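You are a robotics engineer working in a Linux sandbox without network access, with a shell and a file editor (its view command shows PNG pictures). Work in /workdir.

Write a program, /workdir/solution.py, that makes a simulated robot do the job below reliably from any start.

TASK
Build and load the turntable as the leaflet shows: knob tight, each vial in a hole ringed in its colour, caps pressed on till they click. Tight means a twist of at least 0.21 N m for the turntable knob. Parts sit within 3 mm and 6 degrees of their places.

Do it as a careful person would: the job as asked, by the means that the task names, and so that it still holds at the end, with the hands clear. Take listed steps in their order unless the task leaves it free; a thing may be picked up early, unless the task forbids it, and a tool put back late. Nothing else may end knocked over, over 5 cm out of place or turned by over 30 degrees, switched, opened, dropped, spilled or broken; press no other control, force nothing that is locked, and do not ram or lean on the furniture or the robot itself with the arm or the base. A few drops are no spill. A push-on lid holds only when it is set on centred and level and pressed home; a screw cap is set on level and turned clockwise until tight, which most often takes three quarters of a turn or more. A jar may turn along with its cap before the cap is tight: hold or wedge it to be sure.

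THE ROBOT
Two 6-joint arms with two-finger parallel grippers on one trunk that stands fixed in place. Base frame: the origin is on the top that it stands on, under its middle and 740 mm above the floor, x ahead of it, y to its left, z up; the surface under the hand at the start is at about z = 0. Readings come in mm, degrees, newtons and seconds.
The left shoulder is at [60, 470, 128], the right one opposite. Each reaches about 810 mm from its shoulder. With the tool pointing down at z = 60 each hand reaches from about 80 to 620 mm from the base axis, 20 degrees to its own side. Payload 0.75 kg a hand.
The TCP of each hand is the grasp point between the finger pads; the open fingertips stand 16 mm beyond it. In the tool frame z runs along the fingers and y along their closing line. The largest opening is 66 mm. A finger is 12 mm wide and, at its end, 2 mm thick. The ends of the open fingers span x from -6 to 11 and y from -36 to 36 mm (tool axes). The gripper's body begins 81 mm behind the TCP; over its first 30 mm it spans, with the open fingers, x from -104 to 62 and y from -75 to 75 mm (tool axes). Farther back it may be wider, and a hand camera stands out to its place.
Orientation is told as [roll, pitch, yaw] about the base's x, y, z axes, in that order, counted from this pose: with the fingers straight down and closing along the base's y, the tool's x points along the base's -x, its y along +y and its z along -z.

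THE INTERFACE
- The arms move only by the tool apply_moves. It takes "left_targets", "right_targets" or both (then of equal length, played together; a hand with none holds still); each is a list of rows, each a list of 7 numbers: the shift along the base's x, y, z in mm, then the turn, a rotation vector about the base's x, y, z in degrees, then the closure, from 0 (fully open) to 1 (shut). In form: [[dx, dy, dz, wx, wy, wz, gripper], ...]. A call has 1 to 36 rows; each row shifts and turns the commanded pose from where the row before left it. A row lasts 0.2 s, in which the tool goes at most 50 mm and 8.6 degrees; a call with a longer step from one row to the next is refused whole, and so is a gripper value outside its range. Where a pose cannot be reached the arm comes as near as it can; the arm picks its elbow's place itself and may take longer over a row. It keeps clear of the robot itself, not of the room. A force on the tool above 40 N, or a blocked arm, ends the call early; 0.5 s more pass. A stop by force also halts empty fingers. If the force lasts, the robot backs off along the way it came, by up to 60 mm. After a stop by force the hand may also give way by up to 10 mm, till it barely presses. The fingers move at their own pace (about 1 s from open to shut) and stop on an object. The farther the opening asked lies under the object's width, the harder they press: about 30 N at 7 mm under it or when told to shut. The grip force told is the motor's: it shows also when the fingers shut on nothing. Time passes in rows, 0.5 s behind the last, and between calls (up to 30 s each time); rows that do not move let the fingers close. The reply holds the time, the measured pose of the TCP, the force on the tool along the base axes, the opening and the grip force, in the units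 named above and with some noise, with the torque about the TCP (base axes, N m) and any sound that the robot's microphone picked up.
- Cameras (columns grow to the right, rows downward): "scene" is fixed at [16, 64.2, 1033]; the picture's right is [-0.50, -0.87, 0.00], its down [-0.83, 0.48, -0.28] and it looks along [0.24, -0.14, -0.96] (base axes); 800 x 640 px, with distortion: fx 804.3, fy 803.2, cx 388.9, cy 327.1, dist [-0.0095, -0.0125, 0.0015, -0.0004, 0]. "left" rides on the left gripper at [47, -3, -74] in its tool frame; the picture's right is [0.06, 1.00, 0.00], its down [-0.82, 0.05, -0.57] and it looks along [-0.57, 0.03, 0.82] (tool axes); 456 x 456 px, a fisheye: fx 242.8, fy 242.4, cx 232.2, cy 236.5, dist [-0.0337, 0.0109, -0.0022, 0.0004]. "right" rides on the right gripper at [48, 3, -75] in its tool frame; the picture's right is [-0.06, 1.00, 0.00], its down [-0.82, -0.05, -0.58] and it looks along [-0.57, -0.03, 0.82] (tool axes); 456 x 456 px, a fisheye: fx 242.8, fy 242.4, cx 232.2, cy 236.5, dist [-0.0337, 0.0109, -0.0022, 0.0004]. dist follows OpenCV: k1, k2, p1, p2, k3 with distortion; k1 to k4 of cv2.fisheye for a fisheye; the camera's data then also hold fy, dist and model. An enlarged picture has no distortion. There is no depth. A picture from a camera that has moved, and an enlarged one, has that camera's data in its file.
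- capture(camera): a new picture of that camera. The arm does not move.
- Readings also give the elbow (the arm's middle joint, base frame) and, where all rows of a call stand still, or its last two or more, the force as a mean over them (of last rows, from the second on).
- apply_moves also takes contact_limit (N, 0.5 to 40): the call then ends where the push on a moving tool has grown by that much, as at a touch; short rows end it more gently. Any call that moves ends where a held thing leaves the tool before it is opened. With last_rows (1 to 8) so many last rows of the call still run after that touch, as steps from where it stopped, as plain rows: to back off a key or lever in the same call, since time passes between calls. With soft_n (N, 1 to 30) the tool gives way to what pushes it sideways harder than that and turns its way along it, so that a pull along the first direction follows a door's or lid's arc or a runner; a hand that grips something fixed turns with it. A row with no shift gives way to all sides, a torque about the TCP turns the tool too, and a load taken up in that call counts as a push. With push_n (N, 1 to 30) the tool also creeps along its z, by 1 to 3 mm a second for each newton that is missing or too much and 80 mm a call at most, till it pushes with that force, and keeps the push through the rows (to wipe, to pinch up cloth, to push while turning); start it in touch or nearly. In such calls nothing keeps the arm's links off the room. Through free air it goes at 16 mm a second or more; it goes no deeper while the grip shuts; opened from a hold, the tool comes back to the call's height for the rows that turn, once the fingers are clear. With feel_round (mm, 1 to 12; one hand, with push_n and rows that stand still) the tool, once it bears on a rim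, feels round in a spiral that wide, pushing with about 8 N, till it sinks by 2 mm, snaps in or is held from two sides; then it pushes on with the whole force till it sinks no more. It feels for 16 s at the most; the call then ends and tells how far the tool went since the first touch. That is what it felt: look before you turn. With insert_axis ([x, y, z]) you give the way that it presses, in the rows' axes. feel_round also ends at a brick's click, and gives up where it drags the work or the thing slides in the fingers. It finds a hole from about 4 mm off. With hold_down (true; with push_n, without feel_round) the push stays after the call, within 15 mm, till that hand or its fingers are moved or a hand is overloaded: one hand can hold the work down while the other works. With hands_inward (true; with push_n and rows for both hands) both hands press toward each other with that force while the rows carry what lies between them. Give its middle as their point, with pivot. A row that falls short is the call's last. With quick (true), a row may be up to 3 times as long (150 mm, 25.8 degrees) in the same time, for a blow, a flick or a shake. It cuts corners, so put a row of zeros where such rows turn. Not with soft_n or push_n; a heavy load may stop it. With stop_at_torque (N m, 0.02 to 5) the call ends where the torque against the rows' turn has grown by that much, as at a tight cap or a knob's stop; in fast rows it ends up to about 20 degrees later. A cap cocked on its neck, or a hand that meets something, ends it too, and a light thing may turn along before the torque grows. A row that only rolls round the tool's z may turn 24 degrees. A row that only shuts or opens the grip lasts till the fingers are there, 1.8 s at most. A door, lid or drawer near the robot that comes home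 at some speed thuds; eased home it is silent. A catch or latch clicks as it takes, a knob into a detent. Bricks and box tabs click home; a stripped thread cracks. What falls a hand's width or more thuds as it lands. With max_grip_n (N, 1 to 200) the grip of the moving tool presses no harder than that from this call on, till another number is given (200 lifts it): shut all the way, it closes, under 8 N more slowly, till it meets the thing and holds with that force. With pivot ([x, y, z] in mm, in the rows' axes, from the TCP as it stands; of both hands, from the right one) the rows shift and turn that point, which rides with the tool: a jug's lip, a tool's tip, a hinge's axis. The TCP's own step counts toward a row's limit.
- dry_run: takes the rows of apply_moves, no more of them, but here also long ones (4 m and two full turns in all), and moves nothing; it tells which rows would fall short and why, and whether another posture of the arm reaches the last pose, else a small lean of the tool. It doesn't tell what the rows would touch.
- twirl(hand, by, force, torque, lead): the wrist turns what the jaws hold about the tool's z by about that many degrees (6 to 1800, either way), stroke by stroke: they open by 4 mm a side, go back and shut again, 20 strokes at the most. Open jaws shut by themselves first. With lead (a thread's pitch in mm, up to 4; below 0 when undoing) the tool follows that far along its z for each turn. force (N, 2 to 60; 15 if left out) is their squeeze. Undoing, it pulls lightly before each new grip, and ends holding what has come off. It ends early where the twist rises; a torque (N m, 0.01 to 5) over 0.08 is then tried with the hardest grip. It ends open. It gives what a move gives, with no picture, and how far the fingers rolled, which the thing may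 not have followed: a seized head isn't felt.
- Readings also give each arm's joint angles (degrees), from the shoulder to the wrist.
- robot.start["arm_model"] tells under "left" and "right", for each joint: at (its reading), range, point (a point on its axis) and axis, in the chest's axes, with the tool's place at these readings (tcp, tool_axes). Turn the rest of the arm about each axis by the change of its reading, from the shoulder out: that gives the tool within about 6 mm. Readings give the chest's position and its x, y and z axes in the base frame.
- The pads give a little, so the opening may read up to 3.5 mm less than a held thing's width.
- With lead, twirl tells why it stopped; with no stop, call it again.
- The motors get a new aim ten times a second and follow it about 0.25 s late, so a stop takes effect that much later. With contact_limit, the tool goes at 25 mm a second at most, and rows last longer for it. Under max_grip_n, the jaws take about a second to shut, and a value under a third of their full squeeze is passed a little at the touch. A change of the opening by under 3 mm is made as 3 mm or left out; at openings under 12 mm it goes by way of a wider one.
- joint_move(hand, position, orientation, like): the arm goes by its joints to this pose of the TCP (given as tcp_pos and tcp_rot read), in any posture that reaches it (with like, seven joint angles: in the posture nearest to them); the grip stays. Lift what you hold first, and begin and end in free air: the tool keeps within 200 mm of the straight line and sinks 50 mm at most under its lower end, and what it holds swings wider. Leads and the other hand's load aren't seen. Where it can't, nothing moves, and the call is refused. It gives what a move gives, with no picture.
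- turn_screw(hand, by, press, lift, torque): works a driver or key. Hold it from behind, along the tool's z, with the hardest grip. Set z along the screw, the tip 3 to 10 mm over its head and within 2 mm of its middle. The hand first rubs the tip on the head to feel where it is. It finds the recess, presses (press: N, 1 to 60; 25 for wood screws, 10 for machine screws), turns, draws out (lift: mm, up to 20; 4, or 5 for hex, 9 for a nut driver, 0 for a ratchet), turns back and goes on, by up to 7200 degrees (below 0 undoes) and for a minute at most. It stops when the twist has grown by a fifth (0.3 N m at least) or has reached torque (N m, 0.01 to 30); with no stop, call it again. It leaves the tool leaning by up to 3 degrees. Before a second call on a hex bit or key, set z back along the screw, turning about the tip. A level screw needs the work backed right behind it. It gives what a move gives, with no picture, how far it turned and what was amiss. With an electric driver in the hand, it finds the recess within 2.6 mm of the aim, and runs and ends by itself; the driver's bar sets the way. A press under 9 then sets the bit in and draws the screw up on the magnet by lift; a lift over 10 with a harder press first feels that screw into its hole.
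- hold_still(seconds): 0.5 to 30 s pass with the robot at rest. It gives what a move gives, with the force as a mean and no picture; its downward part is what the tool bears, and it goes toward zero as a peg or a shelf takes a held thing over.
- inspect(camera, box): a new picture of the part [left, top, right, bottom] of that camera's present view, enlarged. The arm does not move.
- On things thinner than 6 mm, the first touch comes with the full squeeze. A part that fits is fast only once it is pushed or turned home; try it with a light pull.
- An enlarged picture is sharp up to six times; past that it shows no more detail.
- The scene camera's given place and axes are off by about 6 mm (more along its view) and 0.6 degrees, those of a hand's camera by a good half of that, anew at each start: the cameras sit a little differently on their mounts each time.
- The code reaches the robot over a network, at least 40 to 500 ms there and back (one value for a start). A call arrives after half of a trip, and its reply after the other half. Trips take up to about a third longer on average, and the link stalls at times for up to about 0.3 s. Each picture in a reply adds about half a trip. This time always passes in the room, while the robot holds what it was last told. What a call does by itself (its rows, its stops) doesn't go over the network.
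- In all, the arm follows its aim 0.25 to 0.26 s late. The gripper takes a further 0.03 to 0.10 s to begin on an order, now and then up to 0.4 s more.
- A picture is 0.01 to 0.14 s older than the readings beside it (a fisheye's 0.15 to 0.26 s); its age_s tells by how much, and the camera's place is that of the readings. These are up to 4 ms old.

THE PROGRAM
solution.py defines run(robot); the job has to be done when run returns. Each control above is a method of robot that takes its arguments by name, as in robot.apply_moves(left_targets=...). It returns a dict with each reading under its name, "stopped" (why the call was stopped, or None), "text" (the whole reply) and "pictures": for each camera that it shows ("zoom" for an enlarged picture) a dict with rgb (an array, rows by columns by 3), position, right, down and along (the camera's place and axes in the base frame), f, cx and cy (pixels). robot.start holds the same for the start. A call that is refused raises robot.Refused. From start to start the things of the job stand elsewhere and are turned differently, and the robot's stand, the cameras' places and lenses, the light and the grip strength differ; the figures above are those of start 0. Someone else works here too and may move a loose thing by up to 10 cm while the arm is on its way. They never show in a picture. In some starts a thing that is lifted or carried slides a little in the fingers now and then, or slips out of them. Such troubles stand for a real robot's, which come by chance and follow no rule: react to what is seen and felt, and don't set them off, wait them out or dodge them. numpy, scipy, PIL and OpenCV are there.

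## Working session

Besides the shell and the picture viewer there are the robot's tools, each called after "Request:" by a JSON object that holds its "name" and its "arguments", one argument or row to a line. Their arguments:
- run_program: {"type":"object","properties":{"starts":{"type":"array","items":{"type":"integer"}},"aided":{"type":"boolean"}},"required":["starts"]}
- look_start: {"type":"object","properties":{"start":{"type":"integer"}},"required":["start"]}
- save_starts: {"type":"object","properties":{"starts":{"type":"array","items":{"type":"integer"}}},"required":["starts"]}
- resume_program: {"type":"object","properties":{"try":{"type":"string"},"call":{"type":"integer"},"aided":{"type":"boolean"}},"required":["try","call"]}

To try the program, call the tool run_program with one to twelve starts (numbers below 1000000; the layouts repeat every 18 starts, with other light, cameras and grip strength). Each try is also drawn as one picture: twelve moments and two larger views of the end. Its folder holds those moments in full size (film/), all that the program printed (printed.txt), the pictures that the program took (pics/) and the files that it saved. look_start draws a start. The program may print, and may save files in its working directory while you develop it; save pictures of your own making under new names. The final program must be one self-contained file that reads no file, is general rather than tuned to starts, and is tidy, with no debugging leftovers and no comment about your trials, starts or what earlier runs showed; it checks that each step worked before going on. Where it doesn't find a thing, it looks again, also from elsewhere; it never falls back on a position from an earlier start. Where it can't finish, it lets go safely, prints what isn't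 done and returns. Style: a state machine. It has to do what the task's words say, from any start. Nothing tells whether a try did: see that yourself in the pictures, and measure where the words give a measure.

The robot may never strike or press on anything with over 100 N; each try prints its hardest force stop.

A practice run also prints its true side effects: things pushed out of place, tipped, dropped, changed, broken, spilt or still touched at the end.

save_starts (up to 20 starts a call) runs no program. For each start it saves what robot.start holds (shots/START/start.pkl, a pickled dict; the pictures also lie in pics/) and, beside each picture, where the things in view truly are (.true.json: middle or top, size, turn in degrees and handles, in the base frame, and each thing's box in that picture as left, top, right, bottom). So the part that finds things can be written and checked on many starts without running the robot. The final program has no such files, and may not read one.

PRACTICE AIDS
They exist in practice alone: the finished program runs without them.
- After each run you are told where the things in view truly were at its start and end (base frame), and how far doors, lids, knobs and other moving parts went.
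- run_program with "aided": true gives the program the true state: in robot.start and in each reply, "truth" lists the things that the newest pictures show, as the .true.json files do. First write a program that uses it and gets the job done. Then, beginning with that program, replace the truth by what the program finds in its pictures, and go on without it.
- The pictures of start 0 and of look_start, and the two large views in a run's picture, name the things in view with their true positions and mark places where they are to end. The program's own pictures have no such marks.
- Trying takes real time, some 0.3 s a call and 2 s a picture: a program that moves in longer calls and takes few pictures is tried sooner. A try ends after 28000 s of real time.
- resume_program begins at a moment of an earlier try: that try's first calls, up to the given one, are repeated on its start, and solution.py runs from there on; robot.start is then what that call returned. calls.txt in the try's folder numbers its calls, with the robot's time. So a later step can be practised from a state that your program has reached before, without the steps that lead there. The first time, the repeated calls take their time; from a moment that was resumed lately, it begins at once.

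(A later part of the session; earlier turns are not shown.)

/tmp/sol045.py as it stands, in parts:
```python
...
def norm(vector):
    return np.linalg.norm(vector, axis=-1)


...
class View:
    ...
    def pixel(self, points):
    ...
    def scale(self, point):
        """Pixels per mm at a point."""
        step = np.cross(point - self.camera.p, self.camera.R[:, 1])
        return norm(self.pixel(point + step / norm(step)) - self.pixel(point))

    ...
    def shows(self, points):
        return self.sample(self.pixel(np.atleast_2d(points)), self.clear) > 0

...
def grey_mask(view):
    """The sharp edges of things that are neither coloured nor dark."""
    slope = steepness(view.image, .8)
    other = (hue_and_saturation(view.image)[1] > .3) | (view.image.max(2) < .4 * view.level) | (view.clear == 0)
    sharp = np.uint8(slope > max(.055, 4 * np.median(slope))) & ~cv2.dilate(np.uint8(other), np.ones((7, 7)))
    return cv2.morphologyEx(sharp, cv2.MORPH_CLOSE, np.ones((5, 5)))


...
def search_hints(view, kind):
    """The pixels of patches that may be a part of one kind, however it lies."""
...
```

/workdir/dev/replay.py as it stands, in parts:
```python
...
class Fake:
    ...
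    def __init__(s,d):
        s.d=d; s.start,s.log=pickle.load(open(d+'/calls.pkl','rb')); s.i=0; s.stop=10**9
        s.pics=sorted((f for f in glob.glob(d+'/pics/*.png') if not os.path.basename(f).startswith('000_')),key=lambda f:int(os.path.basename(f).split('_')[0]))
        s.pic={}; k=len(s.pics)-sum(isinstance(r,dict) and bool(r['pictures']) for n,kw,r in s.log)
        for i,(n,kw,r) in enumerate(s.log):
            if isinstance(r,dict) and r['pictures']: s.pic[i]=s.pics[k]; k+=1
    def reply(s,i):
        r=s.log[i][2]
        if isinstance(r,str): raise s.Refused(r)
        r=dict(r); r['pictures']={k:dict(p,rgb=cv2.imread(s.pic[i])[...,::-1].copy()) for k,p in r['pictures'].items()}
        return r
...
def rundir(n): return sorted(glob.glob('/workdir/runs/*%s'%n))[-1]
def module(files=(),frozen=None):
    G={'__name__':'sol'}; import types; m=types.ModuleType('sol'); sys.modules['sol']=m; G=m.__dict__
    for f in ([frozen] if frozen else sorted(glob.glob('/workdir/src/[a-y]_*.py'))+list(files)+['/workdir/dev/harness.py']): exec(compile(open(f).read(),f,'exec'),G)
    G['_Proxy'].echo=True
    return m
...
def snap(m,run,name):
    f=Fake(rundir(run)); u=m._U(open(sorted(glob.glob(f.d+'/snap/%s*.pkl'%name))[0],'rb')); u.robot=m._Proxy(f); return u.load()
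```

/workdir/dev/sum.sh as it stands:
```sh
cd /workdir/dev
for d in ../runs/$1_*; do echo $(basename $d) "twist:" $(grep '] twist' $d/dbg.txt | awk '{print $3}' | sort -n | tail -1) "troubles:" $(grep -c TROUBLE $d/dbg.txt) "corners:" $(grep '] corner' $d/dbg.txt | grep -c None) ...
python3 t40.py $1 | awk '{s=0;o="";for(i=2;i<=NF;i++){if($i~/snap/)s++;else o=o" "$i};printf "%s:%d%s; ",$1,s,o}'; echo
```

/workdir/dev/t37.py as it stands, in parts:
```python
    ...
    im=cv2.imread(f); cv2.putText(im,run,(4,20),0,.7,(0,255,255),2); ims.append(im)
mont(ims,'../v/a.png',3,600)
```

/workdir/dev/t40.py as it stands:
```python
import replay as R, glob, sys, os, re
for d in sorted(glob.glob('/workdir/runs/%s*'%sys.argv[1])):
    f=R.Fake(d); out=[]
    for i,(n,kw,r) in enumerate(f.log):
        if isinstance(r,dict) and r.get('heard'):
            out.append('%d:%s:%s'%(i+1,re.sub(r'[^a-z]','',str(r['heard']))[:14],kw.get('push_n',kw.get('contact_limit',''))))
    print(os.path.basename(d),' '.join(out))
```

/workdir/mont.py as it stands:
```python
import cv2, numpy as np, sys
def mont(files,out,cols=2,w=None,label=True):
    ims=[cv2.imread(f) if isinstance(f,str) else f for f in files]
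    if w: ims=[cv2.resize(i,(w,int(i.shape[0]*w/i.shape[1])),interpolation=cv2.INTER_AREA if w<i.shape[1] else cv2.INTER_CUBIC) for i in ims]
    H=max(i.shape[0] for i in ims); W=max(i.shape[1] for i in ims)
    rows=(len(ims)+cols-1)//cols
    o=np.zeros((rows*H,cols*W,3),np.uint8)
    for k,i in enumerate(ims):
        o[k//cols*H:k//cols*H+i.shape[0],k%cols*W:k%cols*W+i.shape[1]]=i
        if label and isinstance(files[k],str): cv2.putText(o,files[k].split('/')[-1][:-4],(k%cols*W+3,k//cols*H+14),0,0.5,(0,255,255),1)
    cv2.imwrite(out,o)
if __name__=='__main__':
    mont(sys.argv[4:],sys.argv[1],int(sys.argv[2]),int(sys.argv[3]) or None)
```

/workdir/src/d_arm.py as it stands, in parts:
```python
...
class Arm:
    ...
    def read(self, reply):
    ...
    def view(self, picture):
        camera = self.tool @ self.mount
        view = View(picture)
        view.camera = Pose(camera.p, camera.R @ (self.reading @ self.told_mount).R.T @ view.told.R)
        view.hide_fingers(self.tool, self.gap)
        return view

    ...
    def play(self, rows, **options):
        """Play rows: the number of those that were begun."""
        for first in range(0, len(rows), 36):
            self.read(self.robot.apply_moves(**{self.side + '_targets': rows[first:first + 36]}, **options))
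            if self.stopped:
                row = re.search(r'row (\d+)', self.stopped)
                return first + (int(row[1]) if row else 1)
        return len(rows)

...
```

Request:
{"name": "run_program", "arguments": {
  "starts": [83,84,85,86,87,88,89,90,91,92]
}}

```text
start 83: the program ran to its end; ended at 1189 s after 657 calls; force stops 0; side effects: none; picture: runs/049_start83/film.png
truly, at the start (base frame, mm): turntable base middle [274.0, -37.0, 35.0], turned 7.0 degrees; brass spacer middle [95.0, -52.0, 8.0], turned -152.0 degrees; brass spacer middle [416.0, -21.0, 8.0], turned 121.0 degrees; brass spacer middle [96.0, 305.0, 8.0], turned 142.0 degrees; hole plate middle [366.0, 192.0, 9.0], turned -59.0 degrees; blue banded vial middle [416.0, -142.0, 23.0], turned -85.0 degrees; orange banded vial middle [188.0, -335.0, 23.0], turned 62.0 degrees; green banded vial middle [554.0, -229.0, 23.0], turned -1.0 degrees; orange banded vial middle [269.0, -301.0, 23.0], turned 24.0 degrees; green banded vial middle [112.0, -108.0, 23.0], turned -104.0 degrees; blue banded vial middle [330.0, -375.0, 23.0], turned 28.0 degrees; turntable knob middle [123.0, 42.0, 8.0], turned -136.0 degrees; snap cap middle [563.0, -343.0, 6.0], turned 11.0 degrees; snap cap middle [277.0, -227.0, 6.0], turned -44.0 degrees; snap cap middle [457.0, -14.0, 6.0], turned 88.0 degrees; snap cap middle [320.0, -256.0, 6.0], turned -179.0 degrees
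truly, at the end (base frame, mm): turntable base middle [274.0, -37.0, 35.0], turned 7.0 degrees; hole plate middle [274.0, -38.0, 49.0], turned 7.0 degrees; blue banded vial middle [282.0, -100.0, 47.0], turned -63.0 degrees; orange banded vial middle [312.0, 11.0, 47.0], turned 89.0 degrees; green banded vial middle [266.0, 23.0, 47.0], turned 37.0 degrees; orange banded vial middle [324.0, -76.0, 47.0], turned 51.0 degrees; green banded vial middle [336.0, -30.0, 47.0], turned -126.0 degrees; blue banded vial middle [225.0, -1.0, 47.0], turned 65.0 degrees; turntable knob middle [274.0, -37.0, 66.0], turned -176.0 degrees; snap cap middle [225.0, -1.0, 68.0], turned 79.0 degrees; snap cap middle [336.0, -30.0, 67.0], turned -37.0 degrees; snap cap middle [324.0, -76.0, 67.0], turned 95.0 degrees; snap cap middle [312.0, 11.0, 67.0], turned -111.0 degrees; snap cap middle [282.0, -100.0, 67.0], turned -23.0 degrees; snap cap middle [266.0, 23.0, 67.0], turned 18.0 degrees; gas inlet tube middle [371.0, 470.0, 54.0], turned -90.0 degrees
The turntable is built and loaded.
calls 657 real 726

start 84: the program ran to its end; ended at 1335 s after 665 calls; force stops 0; side effects: none; picture: runs/049_start84/film.png
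truly, at the start (base frame, mm): turntable base middle [355.0, 5.0, 35.0], turned 124.0 degrees; brass spacer middle [209.0, 82.0, 8.0], turned -38.0 degrees; brass spacer middle [321.0, -244.0, 8.0], turned -63.0 degrees; brass spacer middle [76.0, 218.0, 8.0], turned 166.0 degrees; hole plate middle [379.0, 230.0, 9.0], turned 172.0 degrees; blue banded vial middle [305.0, -306.0, 23.0], turned 32.0 degrees; orange banded vial middle [307.0, -381.0, 23.0], turned 6.0 degrees; green banded vial middle [260.0, -225.0, 23.0], turned -74.0 degrees; orange banded vial middle [366.0, -436.0, 23.0], turned 30.0 degrees; green banded vial middle [418.0, -358.0, 23.0], turned 62.0 degrees; blue banded vial middle [146.0, -137.0, 23.0], turned 170.0 degrees; turntable knob middle [193.0, 184.0, 8.0], turned 133.0 degrees; snap cap middle [543.0, -293.0, 6.0], turned -149.0 degrees; snap cap middle [428.0, -143.0, 6.0], turned -58.0 degrees; snap cap middle [160.0, -256.0, 6.0], turned -148.0 degrees; snap cap middle [170.0, -25.0, 6.0], turned 99.0 degrees
truly, at the end (base frame, mm): turntable base middle [355.0, 5.0, 35.0], turned 123.0 degrees; brass spacer middle [327.0, -13.0, 32.0], turned -150.0 degrees; hole plate middle [355.0, 5.0, 49.0], turned 123.0 degrees; blue banded vial middle [407.0, 39.0, 47.0], turned 52.0 degrees; orange banded vial middle [367.0, 66.0, 47.0], turned 46.0 degrees; green banded vial middle [322.0, 57.0, 47.0], turned -40.0 degrees; orange banded vial middle [294.0, 18.0, 47.0], turned 93.0 degrees; green banded vial middle [304.0, -29.0, 47.0], turned 19.0 degrees; blue banded vial middle [342.0, -56.0, 47.0], turned 143.0 degrees; turntable knob middle [355.0, 5.0, 66.0], turned 118.0 degrees; snap cap middle [304.0, -29.0, 67.0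], turned -101.0 degrees; snap cap middle [407.0, 39.0, 67.0], turned 52.0 degrees; snap cap middle [321.0, 57.0, 68.0], turned -144.0 degrees; snap cap middle [367.0, 66.0, 67.0], turned 107.0 degrees; snap cap middle [294.0, 18.0, 67.0], turned -89.0 degrees; snap cap middle [342.0, -56.0, 67.0], turned 118.0 degrees
fetch: the spacer is not where it was
The turntable is built and loaded.
calls 665 real 779

start 85: the program ran to its end; ended at 1154 s after 643 calls; force stops 0; side effects: none; picture: runs/049_start85/film.png
truly, at the start (base frame, mm): turntable base middle [288.0, -28.0, 35.0], turned -17.0 degrees; brass spacer middle [135.0, -19.0, 8.0], turned 109.0 degrees; brass spacer middle [428.0, -2.0, 8.0], turned -146.0 degrees; brass spacer middle [148.0, -95.0, 8.0], turned -46.0 degrees; hole plate middle [238.0, 296.0, 9.0], turned -118.0 degrees; blue banded vial middle [157.0, -161.0, 23.0], turned -45.0 degrees; orange banded vial middle [194.0, -404.0, 23.0], turned -100.0 degrees; green banded vial middle [443.0, -138.0, 23.0], turned 129.0 degrees; orange banded vial middle [200.0, -360.0, 23.0], turned -140.0 degrees; green banded vial middle [441.0, -216.0, 23.0], turned 76.0 degrees; blue banded vial middle [199.0, -228.0, 23.0], turned -67.0 degrees; turntable knob middle [201.0, 145.0, 8.0], turned -65.0 degrees; snap cap middle [250.0, 106.0, 6.0], turned 98.0 degrees; snap cap middle [404.0, -367.0, 6.0], turned 81.0 degrees; snap cap middle [249.0, -326.0, 6.0], turned -150.0 degrees; snap cap middle [-18.0, -255.0, 6.0], turned -94.0 degrees
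truly, at the end (base frame, mm): turntable base middle [288.0, -29.0, 35.0], turned -17.0 degrees; brass spacer middle [255.0, -30.0, 32.0], turned -176.0 degrees; hole plate middle [289.0, -29.0, 49.0], turned -17.0 degrees; blue banded vial middle [270.0, -89.0, 47.0], turned -63.0 degrees; orange banded vial middle [343.0, -1.0, 47.0], turned -134.0 degrees; green banded vial middle [348.0, -48.0, 47.0], turned 126.0 degrees; orange banded vial middle [318.0, -85.0, 47.0], turned -129.0 degrees; green banded vial middle [308.0, 30.0, 47.0], turned 103.0 degrees; blue banded vial middle [260.0, 25.0, 47.0], turned -83.0 degrees; turntable knob middle [288.0, -29.0, 66.0], turned -84.0 degrees; snap cap middle [270.0, -89.0, 67.0], turned 97.0 degrees; snap cap middle [343.0, -1.0, 67.0], turned 178.0 degrees; snap cap middle [348.0, -48.0, 68.0], turned -124.0 degrees; snap cap middle [260.0, 25.0, 67.0], turned -126.0 degrees; snap cap middle [308.0, 30.0, 67.0], turned 112.0 degrees; snap cap middle [318.0, -84.0, 68.0], turned -11.0 degrees
The turntable is built and loaded.
calls 643 real 708

start 86: the program ran to its end; ended at 1435 s after 719 calls; force stops 0; side effects: none; picture: runs/049_start86/film.png
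truly, at the start (base frame, mm): turntable base middle [281.0, 36.0, 35.0], turned -100.0 degrees; brass spacer middle [114.0, 142.0, 8.0], turned 61.0 degrees; brass spacer middle [218.0, 168.0, 8.0], turned -156.0 degrees; brass spacer middle [406.0, 108.0, 8.0], turned 89.0 degrees; hole plate middle [249.0, 293.0, 9.0], turned 98.0 degrees; blue banded vial middle [321.0, -85.0, 23.0], turned -1.0 degrees; orange banded vial middle [261.0, -232.0, 23.0], turned 169.0 degrees; green banded vial middle [209.0, -191.0, 23.0], turned -105.0 degrees; orange banded vial middle [464.0, -319.0, 23.0], turned -80.0 degrees; green banded vial middle [70.0, -211.0, 23.0], turned -169.0 degrees; blue banded vial middle [108.0, -147.0, 23.0], turned -140.0 degrees; turntable knob middle [131.0, 61.0, 8.0], turned 51.0 degrees; snap cap middle [422.0, 156.0, 6.0], turned -94.0 degrees; snap cap middle [262.0, -189.0, 6.0], turned -167.0 degrees; snap cap middle [284.0, -288.0, 6.0], turned 70.0 degrees; snap cap middle [451.0, -265.0, 6.0], turned -20.0 degrees
truly, at the end (base frame, mm): turntable base middle [286.0, 45.0, 35.0], turned -91.0 degrees; hole plate middle [287.0, 45.0, 49.0], turned -91.0 degrees; blue banded vial middle [224.0, 46.0, 47.0], turned 33.0 degrees; orange banded vial middle [242.0, 2.0, 47.0], turned -153.0 degrees; green banded vial middle [285.0, -17.0, 47.0], turned -92.0 degrees; orange banded vial middle [329.0, 0.0, 47.0], turned -22.0 degrees; green banded vial middle [349.0, 44.0, 47.0], turned 128.0 degrees; blue banded vial middle [332.0, 88.0, 47.0], turned -170.0 degrees; turntable knob middle [286.0, 45.0, 66.0], turned 59.0 degrees; snap cap middle [329.0, 0.0, 67.0], turned -110.0 degrees; snap cap middle [242.0, 2.0, 67.0],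 turned -90.0 degrees; snap cap middle [332.0, 88.0, 67.0], turned 95.0 degrees; snap cap middle [349.0, 44.0, 67.0], turned 9.0 degrees; snap cap middle [285.0, -17.0, 67.0], turned -26.0 degrees; snap cap middle [224.0, 46.0, 67.0], turned -146.0 degrees; vial holder middle [360.0, -205.0, 8.0], turned -90.0 degrees
place: the vial in hole 6 does not go in
The turntable is built and loaded.
calls 719 real 912

start 87: the program ran to its end; ended at 1240 s after 691 calls; force stops 0; side effects: none; picture: runs/049_start87/film.png
truly, at the start (base frame, mm): turntable base middle [316.0, -166.0, 35.0], turned 178.0 degrees; brass spacer middle [50.0, -119.0, 8.0], turned 76.0 degrees; brass spacer middle [137.0, 56.0, 8.0], turned -8.0 degrees; brass spacer middle [112.0, 213.0, 8.0], turned -125.0 degrees; hole plate middle [344.0, 53.0, 9.0], turned -21.0 degrees; blue banded vial middle [466.0, -365.0, 23.0], turned 23.0 degrees; orange banded vial middle [445.0, -461.0, 23.0], turned -14.0 degrees; green banded vial middle [93.0, -283.0, 23.0], turned -111.0 degrees; orange banded vial middle [205.0, -408.0, 23.0], turned -104.0 degrees; green banded vial middle [158.0, -50.0, 23.0], turned -24.0 degrees; blue banded vial middle [219.0, -479.0, 23.0], turned 43.0 degrees; turntable knob middle [174.0, -149.0, 8.0], turned -135.0 degrees; snap cap middle [182.0, 42.0, 6.0], turned -95.0 degrees; snap cap middle [129.0, -229.0, 6.0], turned 114.0 degrees; snap cap middle [265.0, -409.0, 6.0], turned 3.0 degrees; snap cap middle [515.0, -369.0, 6.0], turned -75.0 degrees
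truly, at the end (base frame, mm): turntable base middle [316.0, -167.0, 35.0], turned 177.0 degrees; brass spacer middle [349.0, -158.0, 32.0], turned 6.0 degrees; hole plate middle [316.0, -168.0, 49.0], turned 177.0 degrees; blue banded vial middle [319.0, -107.0, 47.0], turned 68.0 degrees; orange banded vial middle [270.0, -210.0, 47.0], turned 59.0 degrees; green banded vial middle [312.0, -230.0, 47.0], turned -130.0 degrees; orange banded vial middle [275.0, -122.0, 47.0], turned -93.0 degrees; green banded vial middle [253.0, -165.0, 47.0], turned -44.0 degrees; blue banded vial middle [357.0, -215.0, 47.0], turned 85.0 degrees; turntable knob middle [316.0, -167.0, 66.0], turned -175.0 degrees; snap cap middle [319.0, -107.0, 67.0], turned -86.0 degrees; snap cap middle [275.0, -122.0, 67.0], turned 95.0 degrees; snap cap middle [270.0, -210.0, 68.0], turned 42.0 degrees; snap cap middle [357.0, -215.0, 67.0], turned -65.0 degrees; snap cap middle [312.0, -230.0, 68.0], turned 72.0 degrees; snap cap middle [253.0, -165.0, 67.0], turned 165.0 degrees
fetch: the spacer slipped out of the fingers
The turntable is built and loaded.
calls 691 real 793

start 88: the program ran to its end; ended at 1186 s after 667 calls; force stops 0; side effects: none; picture: runs/049_start88/film.png
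truly, at the start (base frame, mm): turntable base middle [305.0, -109.0, 35.0], turned -90.0 degrees; brass spacer middle [414.0, -154.0, 8.0], turned -26.0 degrees; brass spacer middle [79.0, 109.0, 8.0], turned 109.0 degrees; brass spacer middle [453.0, 37.0, 8.0], turned -113.0 degrees; hole plate middle [357.0, 221.0, 9.0], turned -52.0 degrees; blue banded vial middle [479.0, -455.0, 23.0], turned 178.0 degrees; orange banded vial middle [494.0, -242.0, 23.0], turned -138.0 degrees; green banded vial middle [565.0, -344.0, 23.0], turned -73.0 degrees; orange banded vial middle [180.0, -171.0, 23.0], turned 111.0 degrees; green banded vial middle [316.0, -283.0, 23.0], turned 142.0 degrees; blue banded vial middle [499.0, 15.0, 23.0], turned 22.0 degrees; turntable knob middle [177.0, 76.0, 8.0], turned 141.0 degrees; snap cap middle [406.0, -442.0, 6.0], turned 119.0 degrees; snap cap middle [209.0, -292.0, 6.0], turned -145.0 degrees; snap cap middle [486.0, -71.0, 6.0], turned -122.0 degrees; snap cap middle [100.0, -149.0, 6.0], turned 176.0 degrees
truly, at the end (base frame, mm): turntable base middle [306.0, -110.0, 35.0], turned -91.0 degrees; hole plate middle [306.0, -110.0, 49.0], turned -91.0 degrees; blue banded vial middle [350.0, -68.0, 47.0], turned -121.0 degrees; orange banded vial middle [348.0, -155.0, 47.0], turned -139.0 degrees; green banded vial middle [368.0, -112.0, 47.0], turned -76.0 degrees; orange banded vial middle [261.0, -153.0, 47.0], turned 111.0 degrees; green banded vial middle [305.0, -172.0, 47.0], turned 171.0 degrees; blue banded vial middle [244.0, -110.0, 47.0], turned -7.0 degrees; turntable knob middle [306.0, -110.0, 66.0], turned 106.0 degrees; snap cap middle [350.0, -68.0, 67.0], turned 171.0 degrees; snap cap middle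 [244.0, -109.0, 68.0], turned -134.0 degrees; snap cap middle [305.0, -172.0, 67.0], turned -123.0 degrees; snap cap middle [261.0, -153.0, 68.0], turned 161.0 degrees; snap cap middle [348.0, -155.0, 67.0], turned -80.0 degrees; snap cap middle [368.0, -112.0, 67.0], turned 8.0 degrees; black indicator electrode middle [371.0, 460.0, 56.0], turned -90.0 degrees
fetch: the plate slipped out of the fingers
The turntable is built and loaded.
calls 667 real 741

start 89: the program ran to its end; ended at 1827 s after 906 calls; force stops 0; side effects: none; picture: runs/049_start89/film.png
truly, at the start (base frame, mm): turntable base middle [334.0, -140.0, 35.0], turned -80.0 degrees; brass spacer middle [145.0, -58.0, 8.0], turned 158.0 degrees; brass spacer middle [479.0, -48.0, 8.0], turned -24.0 degrees; brass spacer middle [184.0, -4.0, 8.0], turned -116.0 degrees; hole plate middle [305.0, 121.0, 9.0], turned -89.0 degrees; blue banded vial middle [302.0, -531.0, 23.0], turned -178.0 degrees; orange banded vial middle [261.0, -281.0, 23.0], turned -23.0 degrees; green banded vial middle [327.0, -358.0, 23.0], turned 78.0 degrees; orange banded vial middle [188.0, -265.0, 23.0], turned 63.0 degrees; green banded vial middle [189.0, -169.0, 23.0], turned -29.0 degrees; blue banded vial middle [189.0, -457.0, 23.0], turned -135.0 degrees; turntable knob middle [202.0, -81.0, 8.0], turned -143.0 degrees; snap cap middle [577.0, -397.0, 6.0], turned 115.0 degrees; snap cap middle [538.0, -483.0, 6.0], turned 77.0 degrees; snap cap middle [280.0, -406.0, 6.0], turned 81.0 degrees; snap cap middle [463.0, -480.0, 6.0], turned -122.0 degrees
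truly, at the end (base frame, mm): turntable base middle [332.0, -141.0, 35.0], turned -81.0 degrees; brass spacer middle [366.0, -135.0, 32.0], turned -60.0 degrees; hole plate middle [332.0, -141.0, 49.0], turned -82.0 degrees; blue banded vial middle [368.0, -90.0, 47.0], turned -124.0 degrees; orange banded vial middle [295.0, -190.0, 47.0], turned -37.0 degrees; green banded vial middle [393.0, -132.0, 47.0], turned 118.0 degrees; orange banded vial middle [381.0, -178.0, 47.0], turned 42.0 degrees; green banded vial middle [341.0, -202.0, 47.0], turned -40.0 degrees; blue banded vial middle [270.0, -150.0, 47.0], turned -82.0 degrees; turntable knob middle [332.0, -141.0, 66.0], turned 179.0 degrees; snap cap middle [341.0, -203.0, 68.0], turned 141.0 degrees; snap cap middle [393.0, -132.0, 67.0], turned 127.0 degrees; snap cap middle [347.0, -337.0, 6.0], turned 53.0 degrees; snap cap middle [381.0, -178.0, 67.0], turned -83.0 degrees; snap cap middle [295.0, -190.0, 67.0], turned -71.0 degrees; snap cap middle [270.0, -150.0, 67.0], turned -139.0 degrees
place: the right arm did not arrive (stopped in row 8 (right hand): the held thing left the tool; the commanded pose is now the measured one)
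relay: no part for the cap in hole 6 is to be had
relay: no part for the cap in hole 6 is to be had
Not done: cap in hole 6
calls 906 real 1143

start 90: the program ran to its end; ended at 1194 s after 644 calls; force stops 0; side effects: none; picture: runs/049_start90/film.png
truly, at the start (base frame, mm): turntable base middle [352.0, -14.0, 35.0], turned -102.0 degrees; brass spacer middle [212.0, 227.0, 8.0], turned -121.0 degrees; brass spacer middle [219.0, 154.0, 8.0], turned -11.0 degrees; brass spacer middle [89.0, -3.0, 8.0], turned -9.0 degrees; hole plate middle [357.0, 211.0, 9.0], turned 168.0 degrees; blue banded vial middle [481.0, -348.0, 23.0], turned -125.0 degrees; orange banded vial middle [186.0, -111.0, 23.0], turned -65.0 degrees; green banded vial middle [99.0, -313.0, 23.0], turned 150.0 degrees; orange banded vial middle [187.0, -183.0, 23.0], turned 112.0 degrees; green banded vial middle [255.0, -219.0, 23.0], turned 102.0 degrees; blue banded vial middle [203.0, -375.0, 23.0], turned 137.0 degrees; turntable knob middle [211.0, 77.0, 8.0], turned 159.0 degrees; snap cap middle [224.0, -268.0, 6.0], turned -34.0 degrees; snap cap middle [143.0, -297.0, 6.0], turned -138.0 degrees; snap cap middle [322.0, -450.0, 6.0], turned -2.0 degrees; snap cap middle [63.0, -65.0, 6.0], turned -33.0 degrees
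truly, at the end (base frame, mm): turntable base middle [352.0, -15.0, 35.0], turned -103.0 degrees; hole plate middle [352.0, -14.0, 49.0], turned -102.0 degrees; blue banded vial middle [291.0, -1.0, 47.0], turned -76.0 degrees; orange banded vial middle [300.0, -48.0, 47.0], turned -76.0 degrees; green banded vial middle [413.0, -28.0, 47.0], turned 32.0 degrees; orange banded vial middle [385.0, -67.0, 47.0], turned 100.0 degrees; green banded vial middle [340.0, -74.0, 47.0], turned 105.0 degrees; blue banded vial middle [404.0, 19.0, 47.0], turned -87.0 degrees; turntable knob middle [352.0, -15.0, 66.0], turned 128.0 degrees; snap cap middle [300.0, -48.0, 68.0], turned -13.0 degrees; snap cap middle [385.0, -67.0, 68.0], turned -151.0 degrees; snap cap middle [404.0, 19.0, 67.0], turned 45.0 degrees; snap cap middle [340.0, -74.0, 68.0], turned -75.0 degrees; snap cap middle [291.0, -1.0, 67.0], turned -140.0 degrees; snap cap middle [414.0, -28.0, 68.0], turned 30.0 degrees; black indicator electrode middle [321.0, 460.0, 56.0], turned -90.0 degrees
The turntable is built and loaded.
calls 644 real 714

start 91: the program ran to its end; ended at 1192 s after 657 calls; force stops 0; side effects: none; picture: runs/049_start91/film.png
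truly, at the start (base frame, mm): turntable base middle [347.0, -35.0, 35.0], turned -91.0 degrees; brass spacer middle [338.0, 389.0, 8.0], turned 104.0 degrees; brass spacer middle [149.0, 102.0, 8.0], turned -97.0 degrees; brass spacer middle [87.0, 181.0, 8.0], turned -164.0 degrees; hole plate middle [406.0, 209.0, 9.0], turned -94.0 degrees; blue banded vial middle [395.0, 89.0, 23.0], turned -93.0 degrees; orange banded vial middle [164.0, -362.0, 23.0], turned -57.0 degrees; green banded vial middle [474.0, -109.0, 23.0], turned 95.0 degrees; orange banded vial middle [102.0, -71.0, 23.0], turned -141.0 degrees; green banded vial middle [190.0, -128.0, 23.0], turned 161.0 degrees; blue banded vial middle [281.0, -187.0, 23.0], turned 153.0 degrees; turntable knob middle [247.0, 176.0, 8.0], turned -122.0 degrees; snap cap middle [493.0, -215.0, 6.0], turned 155.0 degrees; snap cap middle [462.0, -51.0, 6.0], turned -152.0 degrees; snap cap middle [315.0, -260.0, 6.0], turned 60.0 degrees; snap cap middle [170.0, -68.0, 6.0], turned -163.0 degrees
truly, at the end (base frame, mm): turntable base middle [346.0, -33.0, 35.0], turned -92.0 degrees; hole plate middle [346.0, -34.0, 49.0], turned -91.0 degrees; blue banded vial middle [391.0, 9.0, 47.0], turned -95.0 degrees; orange banded vial middle [389.0, -79.0, 47.0], turned -45.0 degrees; green banded vial middle [407.0, -35.0, 47.0], turned 79.0 degrees; orange banded vial middle [301.0, -77.0, 47.0], turned -157.0 degrees; green banded vial middle [344.0, -96.0, 47.0], turned 143.0 degrees; blue banded vial middle [284.0, -33.0, 47.0], turned 150.0 degrees; turntable knob middle [346.0, -33.0, 66.0], turned -175.0 degrees; snap cap middle [389.0, -79.0, 67.0], turned -135.0 degrees; snap cap middle [301.0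, -77.0, 67.0], turned -78.0 degrees; snap cap middle [344.0, -96.0, 67.0], turned 74.0 degrees; snap cap middle [284.0, -33.0, 67.0], turned 179.0 degrees; snap cap middle [407.0, -35.0, 67.0], turned -154.0 degrees; snap cap middle [391.0, 9.0, 68.0], turned -29.0 degrees; gas inlet tube middle [371.0, 470.0, 54.0], turned -90.0 degrees
The turntable is built and loaded.
calls 657 real 746

start 92: the program ran to its end; ended at 1239 s after 682 calls; force stops 0; side effects: none; picture: runs/049_start92/film.png
truly, at the start (base frame, mm): turntable base middle [328.0, -26.0, 35.0], turned -4.0 degrees; brass spacer middle [232.0, -155.0, 8.0], turned -70.0 degrees; brass spacer middle [166.0, 45.0, 8.0], turned 168.0 degrees; brass spacer middle [178.0, 270.0, 8.0], turned 179.0 degrees; hole plate middle [338.0, 268.0, 9.0], turned -29.0 degrees; blue banded vial middle [162.0, -87.0, 23.0], turned -87.0 degrees; orange banded vial middle [316.0, -174.0, 23.0], turned -176.0 degrees; green banded vial middle [315.0, -344.0, 23.0], turned 90.0 degrees; orange banded vial middle [162.0, -375.0, 23.0], turned -179.0 degrees; green banded vial middle [631.0, -227.0, 23.0], turned -54.0 degrees; blue banded vial middle [172.0, -231.0, 23.0], turned 45.0 degrees; turntable knob middle [104.0, 134.0, 8.0], turned -85.0 degrees; snap cap middle [194.0, -34.0, 6.0], turned -3.0 degrees; snap cap middle [315.0, -302.0, 6.0], turned -5.0 degrees; snap cap middle [424.0, -144.0, 6.0], turned -19.0 degrees; snap cap middle [112.0, -229.0, 6.0], turned -59.0 degrees
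truly, at the end (base frame, mm): turntable base middle [328.0, -25.0, 35.0], turned -4.0 degrees; hole plate middle [327.0, -25.0, 49.0], turned -4.0 degrees; blue banded vial middle [322.0, -86.0, 47.0], turned -108.0 degrees; orange banded vial middle [368.0, -72.0, 47.0], turned -162.0 degrees; green banded vial middle [333.0, 37.0, 47.0], turned 116.0 degrees; orange banded vial middle [374.0, 15.0, 47.0], turned 87.0 degrees; green banded vial middle [390.0, -30.0, 47.0], turned -29.0 degrees; blue banded vial middle [287.0, 22.0, 47.0], turned 40.0 degrees; turntable knob middle [328.0, -25.0, 66.0], turned -109.0 degrees; snap cap middle [322.0, -86.0, 67.0], turned -38.0 degrees; snap cap middle [374.0, 15.0, 67.0], turned 20.0 degrees; snap cap middle [368.0, -72.0, 67.0], turned -21.0 degrees; snap cap middle [333.0, 37.0, 67.0], turned -80.0 degrees; snap cap middle [287.0, 22.0, 68.0], turned -4.0 degrees; snap cap middle [390.0, -30.0, 67.0], turned 4.0 degrees; rubber septum middle [319.0, 470.0, 35.0], turned -90.0 degrees
fetch: the spacer is not where it was
The turntable is built and loaded.
calls 682 real 751
```

```bash
cd /workdir; sh dev/sum.sh 049; grep -n "==\|TROUBLE\|state\|examine\|search\|stood\|gripped" runs/049_start89/dbg.txt | awk -F'[][]' '$2>560' | cut -c1-170 | head -90
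```

```text
049_start83 twist: 0.36 troubles: 0 corners: 0/2 3116222
049_start84 twist: 0.36 troubles: 1 corners: 0/2 3116222
049_start85 twist: 0.27 troubles: 0 corners: 0/2 3116222
049_start86 twist: 0.33 troubles: 1 corners: 0/2 3116222
049_start87 twist: 0.28 troubles: 1 corners: 0/2 3116222
049_start88 twist: 0.34 troubles: 1 corners: 0/2 3116222
049_start89 twist: 0.35 troubles: 3 corners: 0/2 3116222
049_start90 twist: 0.35 troubles: 0 corners: 0/2 3116222
049_start91 twist: 0.36 troubles: 0 corners: 0/2 3116222
049_start92 twist: 0.29 troubles: 1 corners: 0/2 3116222
049_start83:6; 049_start84:6; 049_start85:6; 049_start86:6; 049_start87:6; 049_start88:6; 049_start89:5; 049_start90:6; 049_start91:6; 049_start92:6; 
321:[567] examine cap [302.6 -74.5  53.0] 1 0.2 100 [298.0 -67.5  43.9] -130.68
322:[568] examine cap [350.6 -68.9  53.0] 1 0.17 76 [351.8 -63.3  43.9] -11.44
323:[569] examine cap [325.5 -94.0   9.0] 1 0.2 132 [347.6 -45.3  44.2] 88.89
324:[572] examine cap [538.9 165.8   9.0] 1 0.22 74 [530.0 156.8   0.1] 179.79
325:[578] examine cap [ 321.1 -672.9    9.0] 1 0.09 100 [ 330.0 -683.1   -0.0] 89.32
326:[579] examine cap [ 387.9 -412.8    9.0] 1 0.23 132 [ 386.2 -406.9   -0.2] 35.41
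327:[584] examine cap [ 495.6 -678.6    9.0] 1 0.11 109 [ 504.1 -669.9    0.0] -89.45
328:[585] examine cap [ 475.8 -478.1    9.0] 1 0.14 132 [ 467.3 -481.7   -0.1] 106.88
329:[586] examine cap [ 426.4 -438.9    9.0] 1 0.1 132 [ 432.3 -441.3   -0.0] 92.58
330:[591] examine cap [ 554.2 -474.2    9.0] 1 0.13 76 [ 545.5 -482.5    0.0] -39.65
331:[594] examine cap [ 389.1 -358.1    9.0] 1 0.33 132 [ 383.9 -359.1    0.1] -102.85
332:[595] examine cap [ 388.6 -304.8    9.0] 2 0.21 100 [ 383.4 -305.4   -0.2] -0.0
333:[596] examine cap [ 326.6 -220.1    9.0] 1 0.3 76 [ 346.8 -220.9   44.1] -85.51
334:[599] examine cap [ 376.7 -272.5    9.0] 1 0.17 118 [ 378.6 -272.7    0.1] -100.65
335:[600] examine cap [ 362.1 -208.3   53.0] 1 0.2 132 [ 364.6 -204.8   44.0] 88.58
336:[601] examine cap [ 327.6 -173.0   53.0] 1 0.21 132 [ 318.4 -179.3   44.0] -72.01
337:[602] examine cap [ 389.0 -109.0   53.0] 1 0.2 76 [ 388.0 -118.1   44.0] 144.42
338:[603] examine cap [ 353.6 -131.4   53.0] 1 0.21 76 [ 345.7 -140.6   43.9] -34.18
339:[604] examine cap [ 320.9 -109.4   53.0] 1 0.15 132 [ 324.2 -101.6   44.0] -45.91
340:[607] examine cap [ 290.2 -149.6   53.0] 1 0.28 76 [ 280.1 -157.0   44.1] 142.16
341:[608] examine cap [ 457.8 -330.6    9.0] 1 0.09 132 [ 445.7 -320.6   -0.1] 85.81
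342:[609] examine cap [ 364.0 -293.9    9.0] 1 0.26 115 [ 370.9 -285.6   -0.1] -88.4
343:[610] examine cap [ 317.0 -153.2   53.0] 2 0.23 81 [ 328.1 -143.3   44.0] 0.0
344:[611] examine cap [ 308.9 -115.6   53.0] 1 0.13 76 [ 318.6 -125.4   44.0] -46.66
345:[612] examine cap [296.2 -87.8  53.0] 1 0.17 132 [287.8 -88.8  43.8] 31.82
346:[613] examine cap [ 269.0 -174.4   53.0] 1 0.2 76 [ 273.8 -165.9   44.0] 119.51
347:[616] examine cap [ 367.2 -425.4    9.0] 1 0.31 74 [ 373.1 -420.5    0.0] -46.22
348:[617] examine cap [ 394.0 -195.4    9.0] 1 0.25 76 [ 388.3 -202.0    0.0] 122.48
349:[618] examine cap [ 300.4 -220.5    9.0] 1 0.2 132 [ 309.3 -212.1    0.1] 48.71
350:[623] examine cap [ 154.8 -410.4    9.0] 1 0.18 132 [ 154.0 -406.4   -0.0] 40.32
351:[626] examine cap [270.4 -70.3   9.0] 1 0.08 124 [277.5 -77.4  -0.0] 48.49
352:[627] examine cap [ 25.7 -31.3   9.0] 1 0.16 132 [ 25.8 -21.4   0.1] -72.66
353:[628] examine cap [-7.7 17.7  9.0] 1 0.15 132 [-8.9 17.9 -0.1] 80.93
354:[633] examine cap [  45.4 -360.6    9.0] 1 0.14 132 [  45.0 -356.8    0.0] 84.36
355:[634] examine cap [-271.3 -379.6    9.0] 1 0.28 76 [-267.4 -379.5   -0.1] -86.84
356:[635] examine cap [ -26.8 -395.1    9.0] 1 0.21 76 [ -26.5 -398.2    0.0] 135.46
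357:[636] examine cap [-245.6 -412.2    9.0] 1 0.22 74 [-253.9 -415.4    0.0] 89.53
358:[640] examine cap [-189.6 -452.5    9.0] 1 0.11 129 [-179.1 -446.1   -0.0] 89.05
359:[641] examine cap [-158.3 -475.5    9.0] 1 0.18 76 [-151.6 -484.4   -0.0] -139.76
360:[642] examine cap [ -67.1 -587.0    9.0] 1 0.28 76 [ -77.2 -581.9    0.0] -89.88
361:[642] state search
362:[642] search 3 ['cap'] [ 303.8 -232.9    0.0]
363:[645] examine cap [ 124.0 -742.7    9.0] 1 0.16 130 [ 113.0 -748.2   -0.0] -89.78
364:[646] examine cap [  73.0 -677.0    9.0] 2 0.15 100 [  81.6 -684.7    0.1] 0.0
365:[647] examine cap [-207.2 -739.5    9.0] 0 0.0 132 [-209.6 -742.0    0.0] 0.0
366:[652] examine cap [ 322.5 -170.6    9.0] 1 0.25 100 [ 296.7 -236.8   43.8] 59.55
367:[655] examine cap [ -53.5 -366.8    9.0] 1 0.08 132 [ -62.5 -365.4    0.0] 55.93
368:[656] examine cap [  37.1 -363.9    9.0] 1 0.25 57 [  37.6 -369.6    0.0] 87.71
369:[657] examine cap [ 118.2 -555.2    9.0] 1 0.21 132 [ 108.5 -550.3    0.0] -28.98
370:[658] examine cap [  95.9 -362.7    9.0] 1 0.2 76 [  92.9 -363.0    0.0] -90.48
371:[661] examine cap [-177.5 -523.3    9.0] 2 0.14 132 [-188.0 -528.7   -0.0] 0.0
372:[662] examine cap [-206.8 -217.5    9.0] 1 0.12 100 [-198.1 -212.0    0.0] 137.16
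373:[663] examine cap [ -10.2 -385.7    9.0] 1 0.18 76 [  -0.4 -385.4   -0.0] 135.4
374:[666] examine cap [-275.4 -511.7    9.0] 1 0.13 100 [-268.3 -510.0   -0.3] -142.29
375:[667] examine cap [-244.1 -498.5    9.0] 1 0.16 132 [-234.6 -505.5   -0.1] 164.4
376:[668] examine cap [-168.8 -468.3    9.0] 1 0.16 82 [-177.9 -456.9    0.0] -89.4
377:[669] examine cap [ -43.9 -537.9    9.0] 2 0.12 100 [ -53.0 -546.9    0.0] 0.0
378:[672] examine cap [ -74.0 -255.1    9.0] 2 0.2 100 [ -70.6 -254.6   -0.1] -0.0
379:[675] examine cap [-136.9 -236.1    9.0] 1 0.15 132 [-127.3 -236.6   -0.2] -89.27
380:[676] examine cap [-100.3 -225.2    9.0] 1 0.08 100 [-103.0 -234.4   -0.0] 9.52
381:[677] examine cap [ -63.2 -191.0    9.0] 1 0.16 132 [ -69.8 -192.5    0.2] -89.5
382:[678] examine cap [-70.1   1.8   9.0] 1 0.24 76 [-66.5  -4.1   0.1] 71.66
383:[679] examine cap [-81.4 116.3   9.0] 1 0.16 132 [-70.4 116.4  -0.3] 17.72
384:[680] examine cap [-16.1  78.1   9.0] 1 0.26 76 [-25.3  75.2   0.0] -142.12
385:[683] examine cap [-211.9 -283.3    9.0] 0 0.0 132 [-214.2 -286.0    0.0] 0.0
386:[684] examine cap [-124.3 -181.5    9.0] 1 0.17 132 [-126.0 -179.0    0.0] 5.87
387:[685] examine cap [-255.0   26.1    9.0] 1 0.22 100 [-249.5   23.0   -0.1] 157.43
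388:[686] examine cap [-14.6 -50.4   9.0] 1 0.17 132 [-14.3 -40.5   0.0] 74.37
389:[689] examine cap [ 264.5 -197.2    9.0] 1 0.26 132 [ 270.7 -189.5    0.0] 4.76
390:[690] examine cap [ 263.5 -114.4   53.0] 1 0.22 76 [ 270.6 -123.2   44.1] -160.49
391:[691] examine cap [ 290.4 -108.5    9.0] 1 0.2 132 [265.7 -77.6  43.8] 126.91
392:[694] examine cap [ 297.6 -137.7   53.0] 1 0.21 38 [ 288.6 -147.1   44.0] 74.54
393:[695] examine cap [301.3 -77.0  53.0] 1 0.25 131 [293.1 -68.0  43.9] -55.0
394:[696] examine cap [ 315.3 -103.6   53.0] 1 0.2 76 [317.8 -93.6  44.0] 164.14
395:[697] examine cap [289.0 -68.0   9.0] 1 0.12 132 [294.9 -73.7  -0.0] -77.48
396:[698] examine cap [ 337.5 -123.4   53.0] 1 0.23 132 [ 334.4 -132.2   44.2] -143.26
397:[699] examine cap [ 363.1 -127.4   53.0] 1 0.21 76 [ 368.5 -115.6   44.0] -179.89
398:[700] examine cap [347.9 -72.1  53.0] 1 0.21 132 [355.3 -68.7  43.8] -34.92
399:[701] examine cap [405.6 -98.3   9.0] 1 0.29 76 [ 395.7 -100.6   -0.1] 36.81
400:[704] examine cap [ 391.4 -105.7   53.0] 2 0.2 93 [ 387.3 -108.0   44.1] -0.0
401:[705] examine cap [ 407.5 -163.4   53.0] 1 0.25 76 [ 409.1 -155.1   44.0] -15.49
402:[706] examine cap [395.6 -82.7   9.0] 1 0.14 132 [387.5 -90.8   0.0] -153.31
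403:[707] examine cap [ 417.9 -159.8    9.0] 1 0.24 76 [ 413.3 -156.8    0.0] 173.59
404:[710] examine cap [ 387.7 -300.8    9.0] 2 0.24 100 [ 380.4 -303.2   -0.1] 0.0
405:[711] examine cap [ 387.8 -350.8    9.0] 1 0.18 76 [ 381.2 -355.1    0.2] 151.65
406:[712] examine cap [ 388.3 -407.0    9.0] 1 0.23 132 [ 382.6 -409.2    0.4] -131.97
407:[713] examine cap [ 438.6 -300.2    9.0] 2 0.33 100 [ 431.6 -302.8    0.2] 0.0
408:[714] examine cap [ 440.2 -351.2    9.0] 2 0.23 100 [ 432.2 -355.2    0.2] 0.0
409:[715] examine cap [ 437.9 -408.1    9.0] 1 0.26 132 [ 433.5 -408.9    0.0] 124.37
410:[718] examine cap [ 349.7 -158.2   53.0] 0 0.0 113 [ 351.0 -154.7   44.0] -0.0
```

View /workdir/runs/049_start89/film.png

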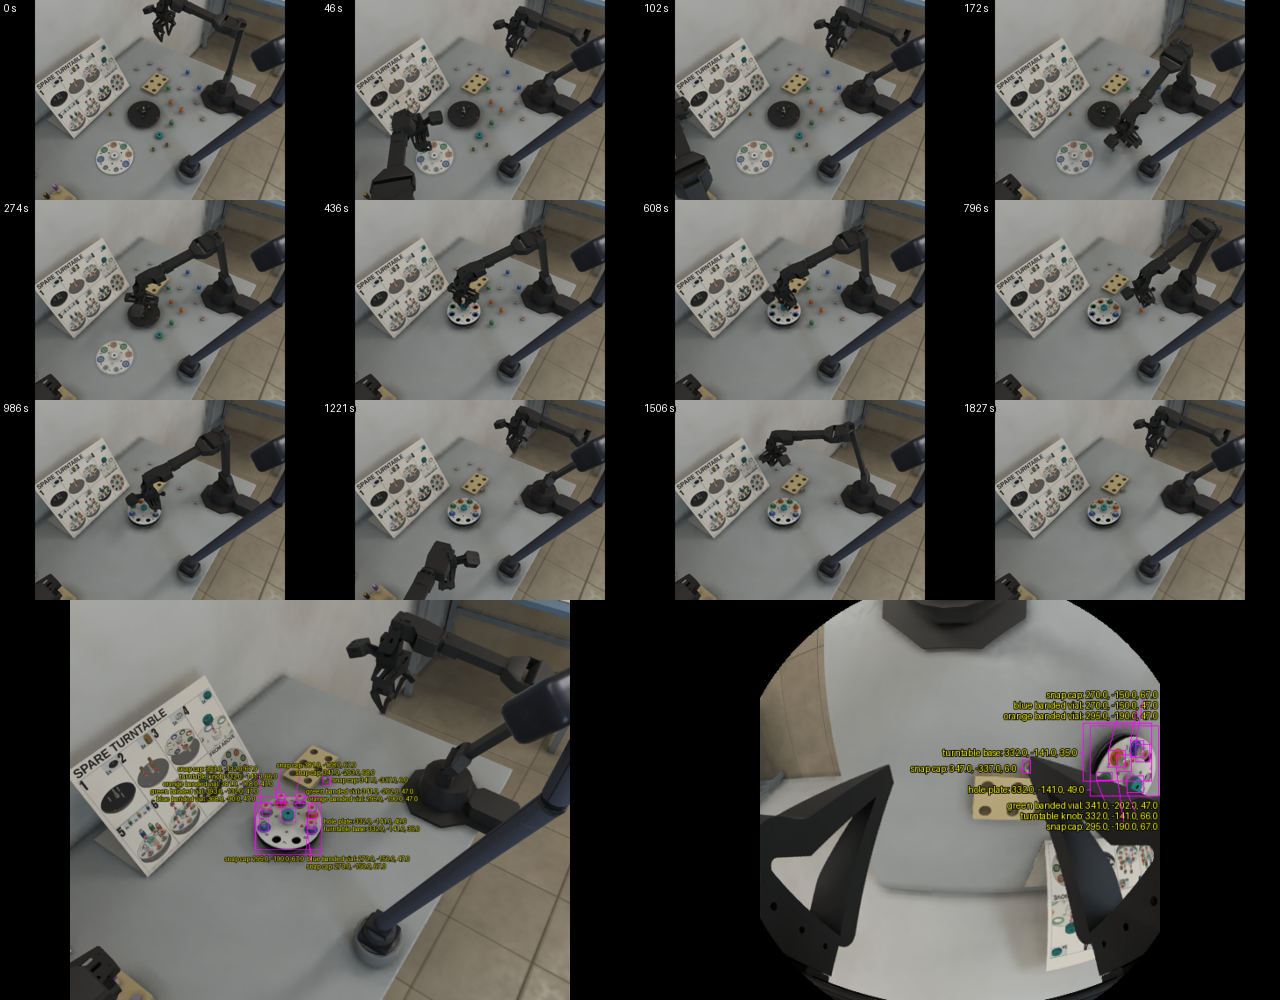

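```bash
cd /workdir; grep -n "==\|TROUBLE\|state\|search" runs/049_start89/dbg.txt | awk -F'[][]' '$2>440' | cut -c1-170; grep "examine cap" runs/049_start89/dbg.txt | python3 -c "
import sys,re
for l in sys.stdin:
    v=list(map(float,re.findall(r'-?\d+\.\d+',l)))
    if abs(v[0]-347)<30 and abs(v[1]+337)<30: print(l.strip())"; sed -n '/^def search_hints/,/^def recognise/p;/^def recognise/,/^def [a-z_]*(/p' src/b_vision.py
```

```text
247:[441] state search
248:[441] search 0 ['cap'] [ 303.8 -232.9    0.0]
263:[461] state search
264:[461] search 1 ['cap'] [ 303.8 -232.9    0.0]
311:[546] state search
312:[546] search 2 ['cap'] [ 303.8 -232.9    0.0]
361:[642] state search
362:[642] search 3 ['cap'] [ 303.8 -232.9    0.0]
428:[754] == cap in hole 2 right 10.0 2.82 [ 153.6 -365.1   -0.0]
451:[789] == cap in hole 3 right 0.0 0.01 [ 575.7 -396.1   -0.0]
473:[821] == cap in hole 4 right 0.0 0.0 [ 461.8 -480.0   -0.0]
497:[855] == cap in hole 5 right 0.0 0.0 [ 535.6 -482.5   -0.0]
519:[887] state relay
520:[887] TROUBLE no part for the cap in hole 6 is to be had   
521:[887] state recover
522:[889] state relay
523:[889] TROUBLE no part for the cap in hole 6 is to be had   
524:[889] state recover
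525:[891] state review
539:[905] state finish
def search_hints(view, kind):
    """The pixels of patches that may be a part of one kind, however it lies."""
    colour, low, high, radius = MARKS[kind]
    sizes = [(colour_mask(view, colour), radius * max(2 * radius, high - low) * 2)]
    for mask, area in sizes + [(grey_mask(view), 330)] * (kind == 'cap'):
        for patch, middle in blobs(mask):
            scale = view.scale(view.ground(middle, 10))
            if scale > .7 and view.ray(middle)[2] < -.45 and .3 < patch.sum() / scale ** 2 / area < 2.6:
                yield middle


def fit_resting(view, kind, posture, spot):
    """Fit a part that rests some millimetres from a spot."""
    shape, spread = resting_shape(kind, posture), [5, 5, .8, .01, .01, 15 if posture == LYING else .01]
    shifts = np.array(list(itertools.product(range(-9, 10), range(-9, 10), [0])))
    points = spot(shape(spot.inv(view.camera.p))[:, :3])
    shift = shifts[view.sample(view.pixel(points + shifts[:, None]), view.edginess).mean(1).argmax()]
    return max(fit_shape(view, shape, spot, spread, 4), fit_shape(view, shape, spot.shifted(shift), spread, 1.2),
               key=lambda fit: fit.share)


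def recognise(view, kind, point, level):
def recognise(view, kind, point, level):
    """How the part that shows at a point rests on a level: (fit of the spot under it, posture)."""
    ways = [(UPRIGHT, 0)] + [(INVERTED, 0)] * (kind != 'spacer')
    ways += [(LYING, yaw) for yaw in around(20)[:10 if kind == 'spacer' else 20]]
    fits = []
    for posture, yaw in ways:
        spot = flat(view.ground(view.pixel(point), level + middle_height(kind, posture)), level)
        fits.append((fit_resting(view, kind, posture, Pose(spot, rot_z(yaw))), posture))
    return max(fits, key=lambda entry: entry[0].share * min(1, entry[0].count / 40))


def search_wood(view):
```

```bash
cd /workdir; sed -n '/^def colour_mask/,/^def search_parts/p' src/b_vision.py; cat dev/t29.py | head -40
```

```text
def colour_mask(view, colour):
    return np.uint8(has_colour(view.image, colour, .26)) & view.clear


def steepness(image, blur):
    """The relative change of a picture's colour per pixel."""
    return norm(norm(np.stack(np.gradient(np.log(cv2.GaussianBlur(image, (0, 0), blur) + 20), axis=(0, 1)), -1)))


def grey_mask(view):
    """The sharp edges of things that are neither coloured nor dark."""
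    slope = steepness(view.image, .8)
    other = (hue_and_saturation(view.image)[1] > .3) | (view.image.max(2) < .4 * view.level) | (view.clear == 0)
    sharp = np.uint8(slope > max(.055, 4 * np.median(slope))) & ~cv2.dilate(np.uint8(other), np.ones((7, 7)))
    return cv2.morphologyEx(sharp, cv2.MORPH_CLOSE, np.ones((5, 5)))


def search_parts(view, kind):
# dump the views that recognise() was given in a run (needs the solution.py of that run)
from replay import *
d=rundir(sys.argv[1]); m=module(frozen=sys.argv[2]); m._Proxy.echo=True
out=[]; old=m.recognise
def rec(view,kind,point,level):
    r=old(view,kind,point,level); dd=dict(view.__dict__); dd['camera']=(view.camera.p,view.camera.R); del dd['told']; dd.pop('edginess',None); dd['image']=view.image.astype(np.float16)
    out.append((len(m._Proxy.log)+m._Proxy.first,dd,kind,point,level,r[1],r[0].share,r[0].pose.p,r[0].pose.yaw)); return r
m.recognise=rec
play(m,d); pickle.dump(out,open(d+'/examined.pkl','wb')); print(len(out))
```

```bash
cd /workdir/dev; cat > t54.py <<'E'
# views of a run that show a point: crops + grey mask
from replay import *
m=module(); run=sys.argv[1]; P=np.array(eval(sys.argv[2]),float); first=int(sys.argv[3]); last=int(sys.argv[4])
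f=Fake(rundir(run)); job=snap(m,run,sys.argv[5])
ims=[]
for i in sorted(f.pic):
    if not first<=i<=last or f.log[i][0]!='capture': continue
    side=f.log[i][1]['camera']
    if side=='scene': continue
    arm=[a for a in job.arms if a.side==side][0]
    j=max(k for k in range(i) if f.log[k][0]=='apply_moves'); arm.read(f.log[j][2])
    v=arm.view(f.reply(i)['pictures'][side])
    if not v.shows(P[None])[0] or v.scale(P)<.7: continue
    px=v.pixel(P).astype(int); g=m.grey_mask(v)
    im=np.clip(v.image*(150/v.level),0,255).astype(np.uint8)[...,::-1]
    both=[np.pad(a,((40,40),(40,40),(0,0)))[px[1]:px[1]+80,px[0]:px[0]+80] for a in (im,np.dstack([g*255]*3))]
    c=cv2.resize(np.hstack(both),None,fx=2.6,fy=2.6,interpolation=cv2.INTER_CUBIC)
    hints=[h for h in m.search_hints(v,'cap') if m.norm(h-px)<20]
    cv2.putText(c,'%d s%.2f h%d'%(i+1,v.scale(P),len(hints)),(4,16),0,.55,(0,255,255),2); ims.append(c)
mont(ims[:15],'../v/a.png',3,416); print(len(ims))
E
python3 t54.py 049_start89 "[347,-337,6]" 430 760 441_search
```

```text
13
```

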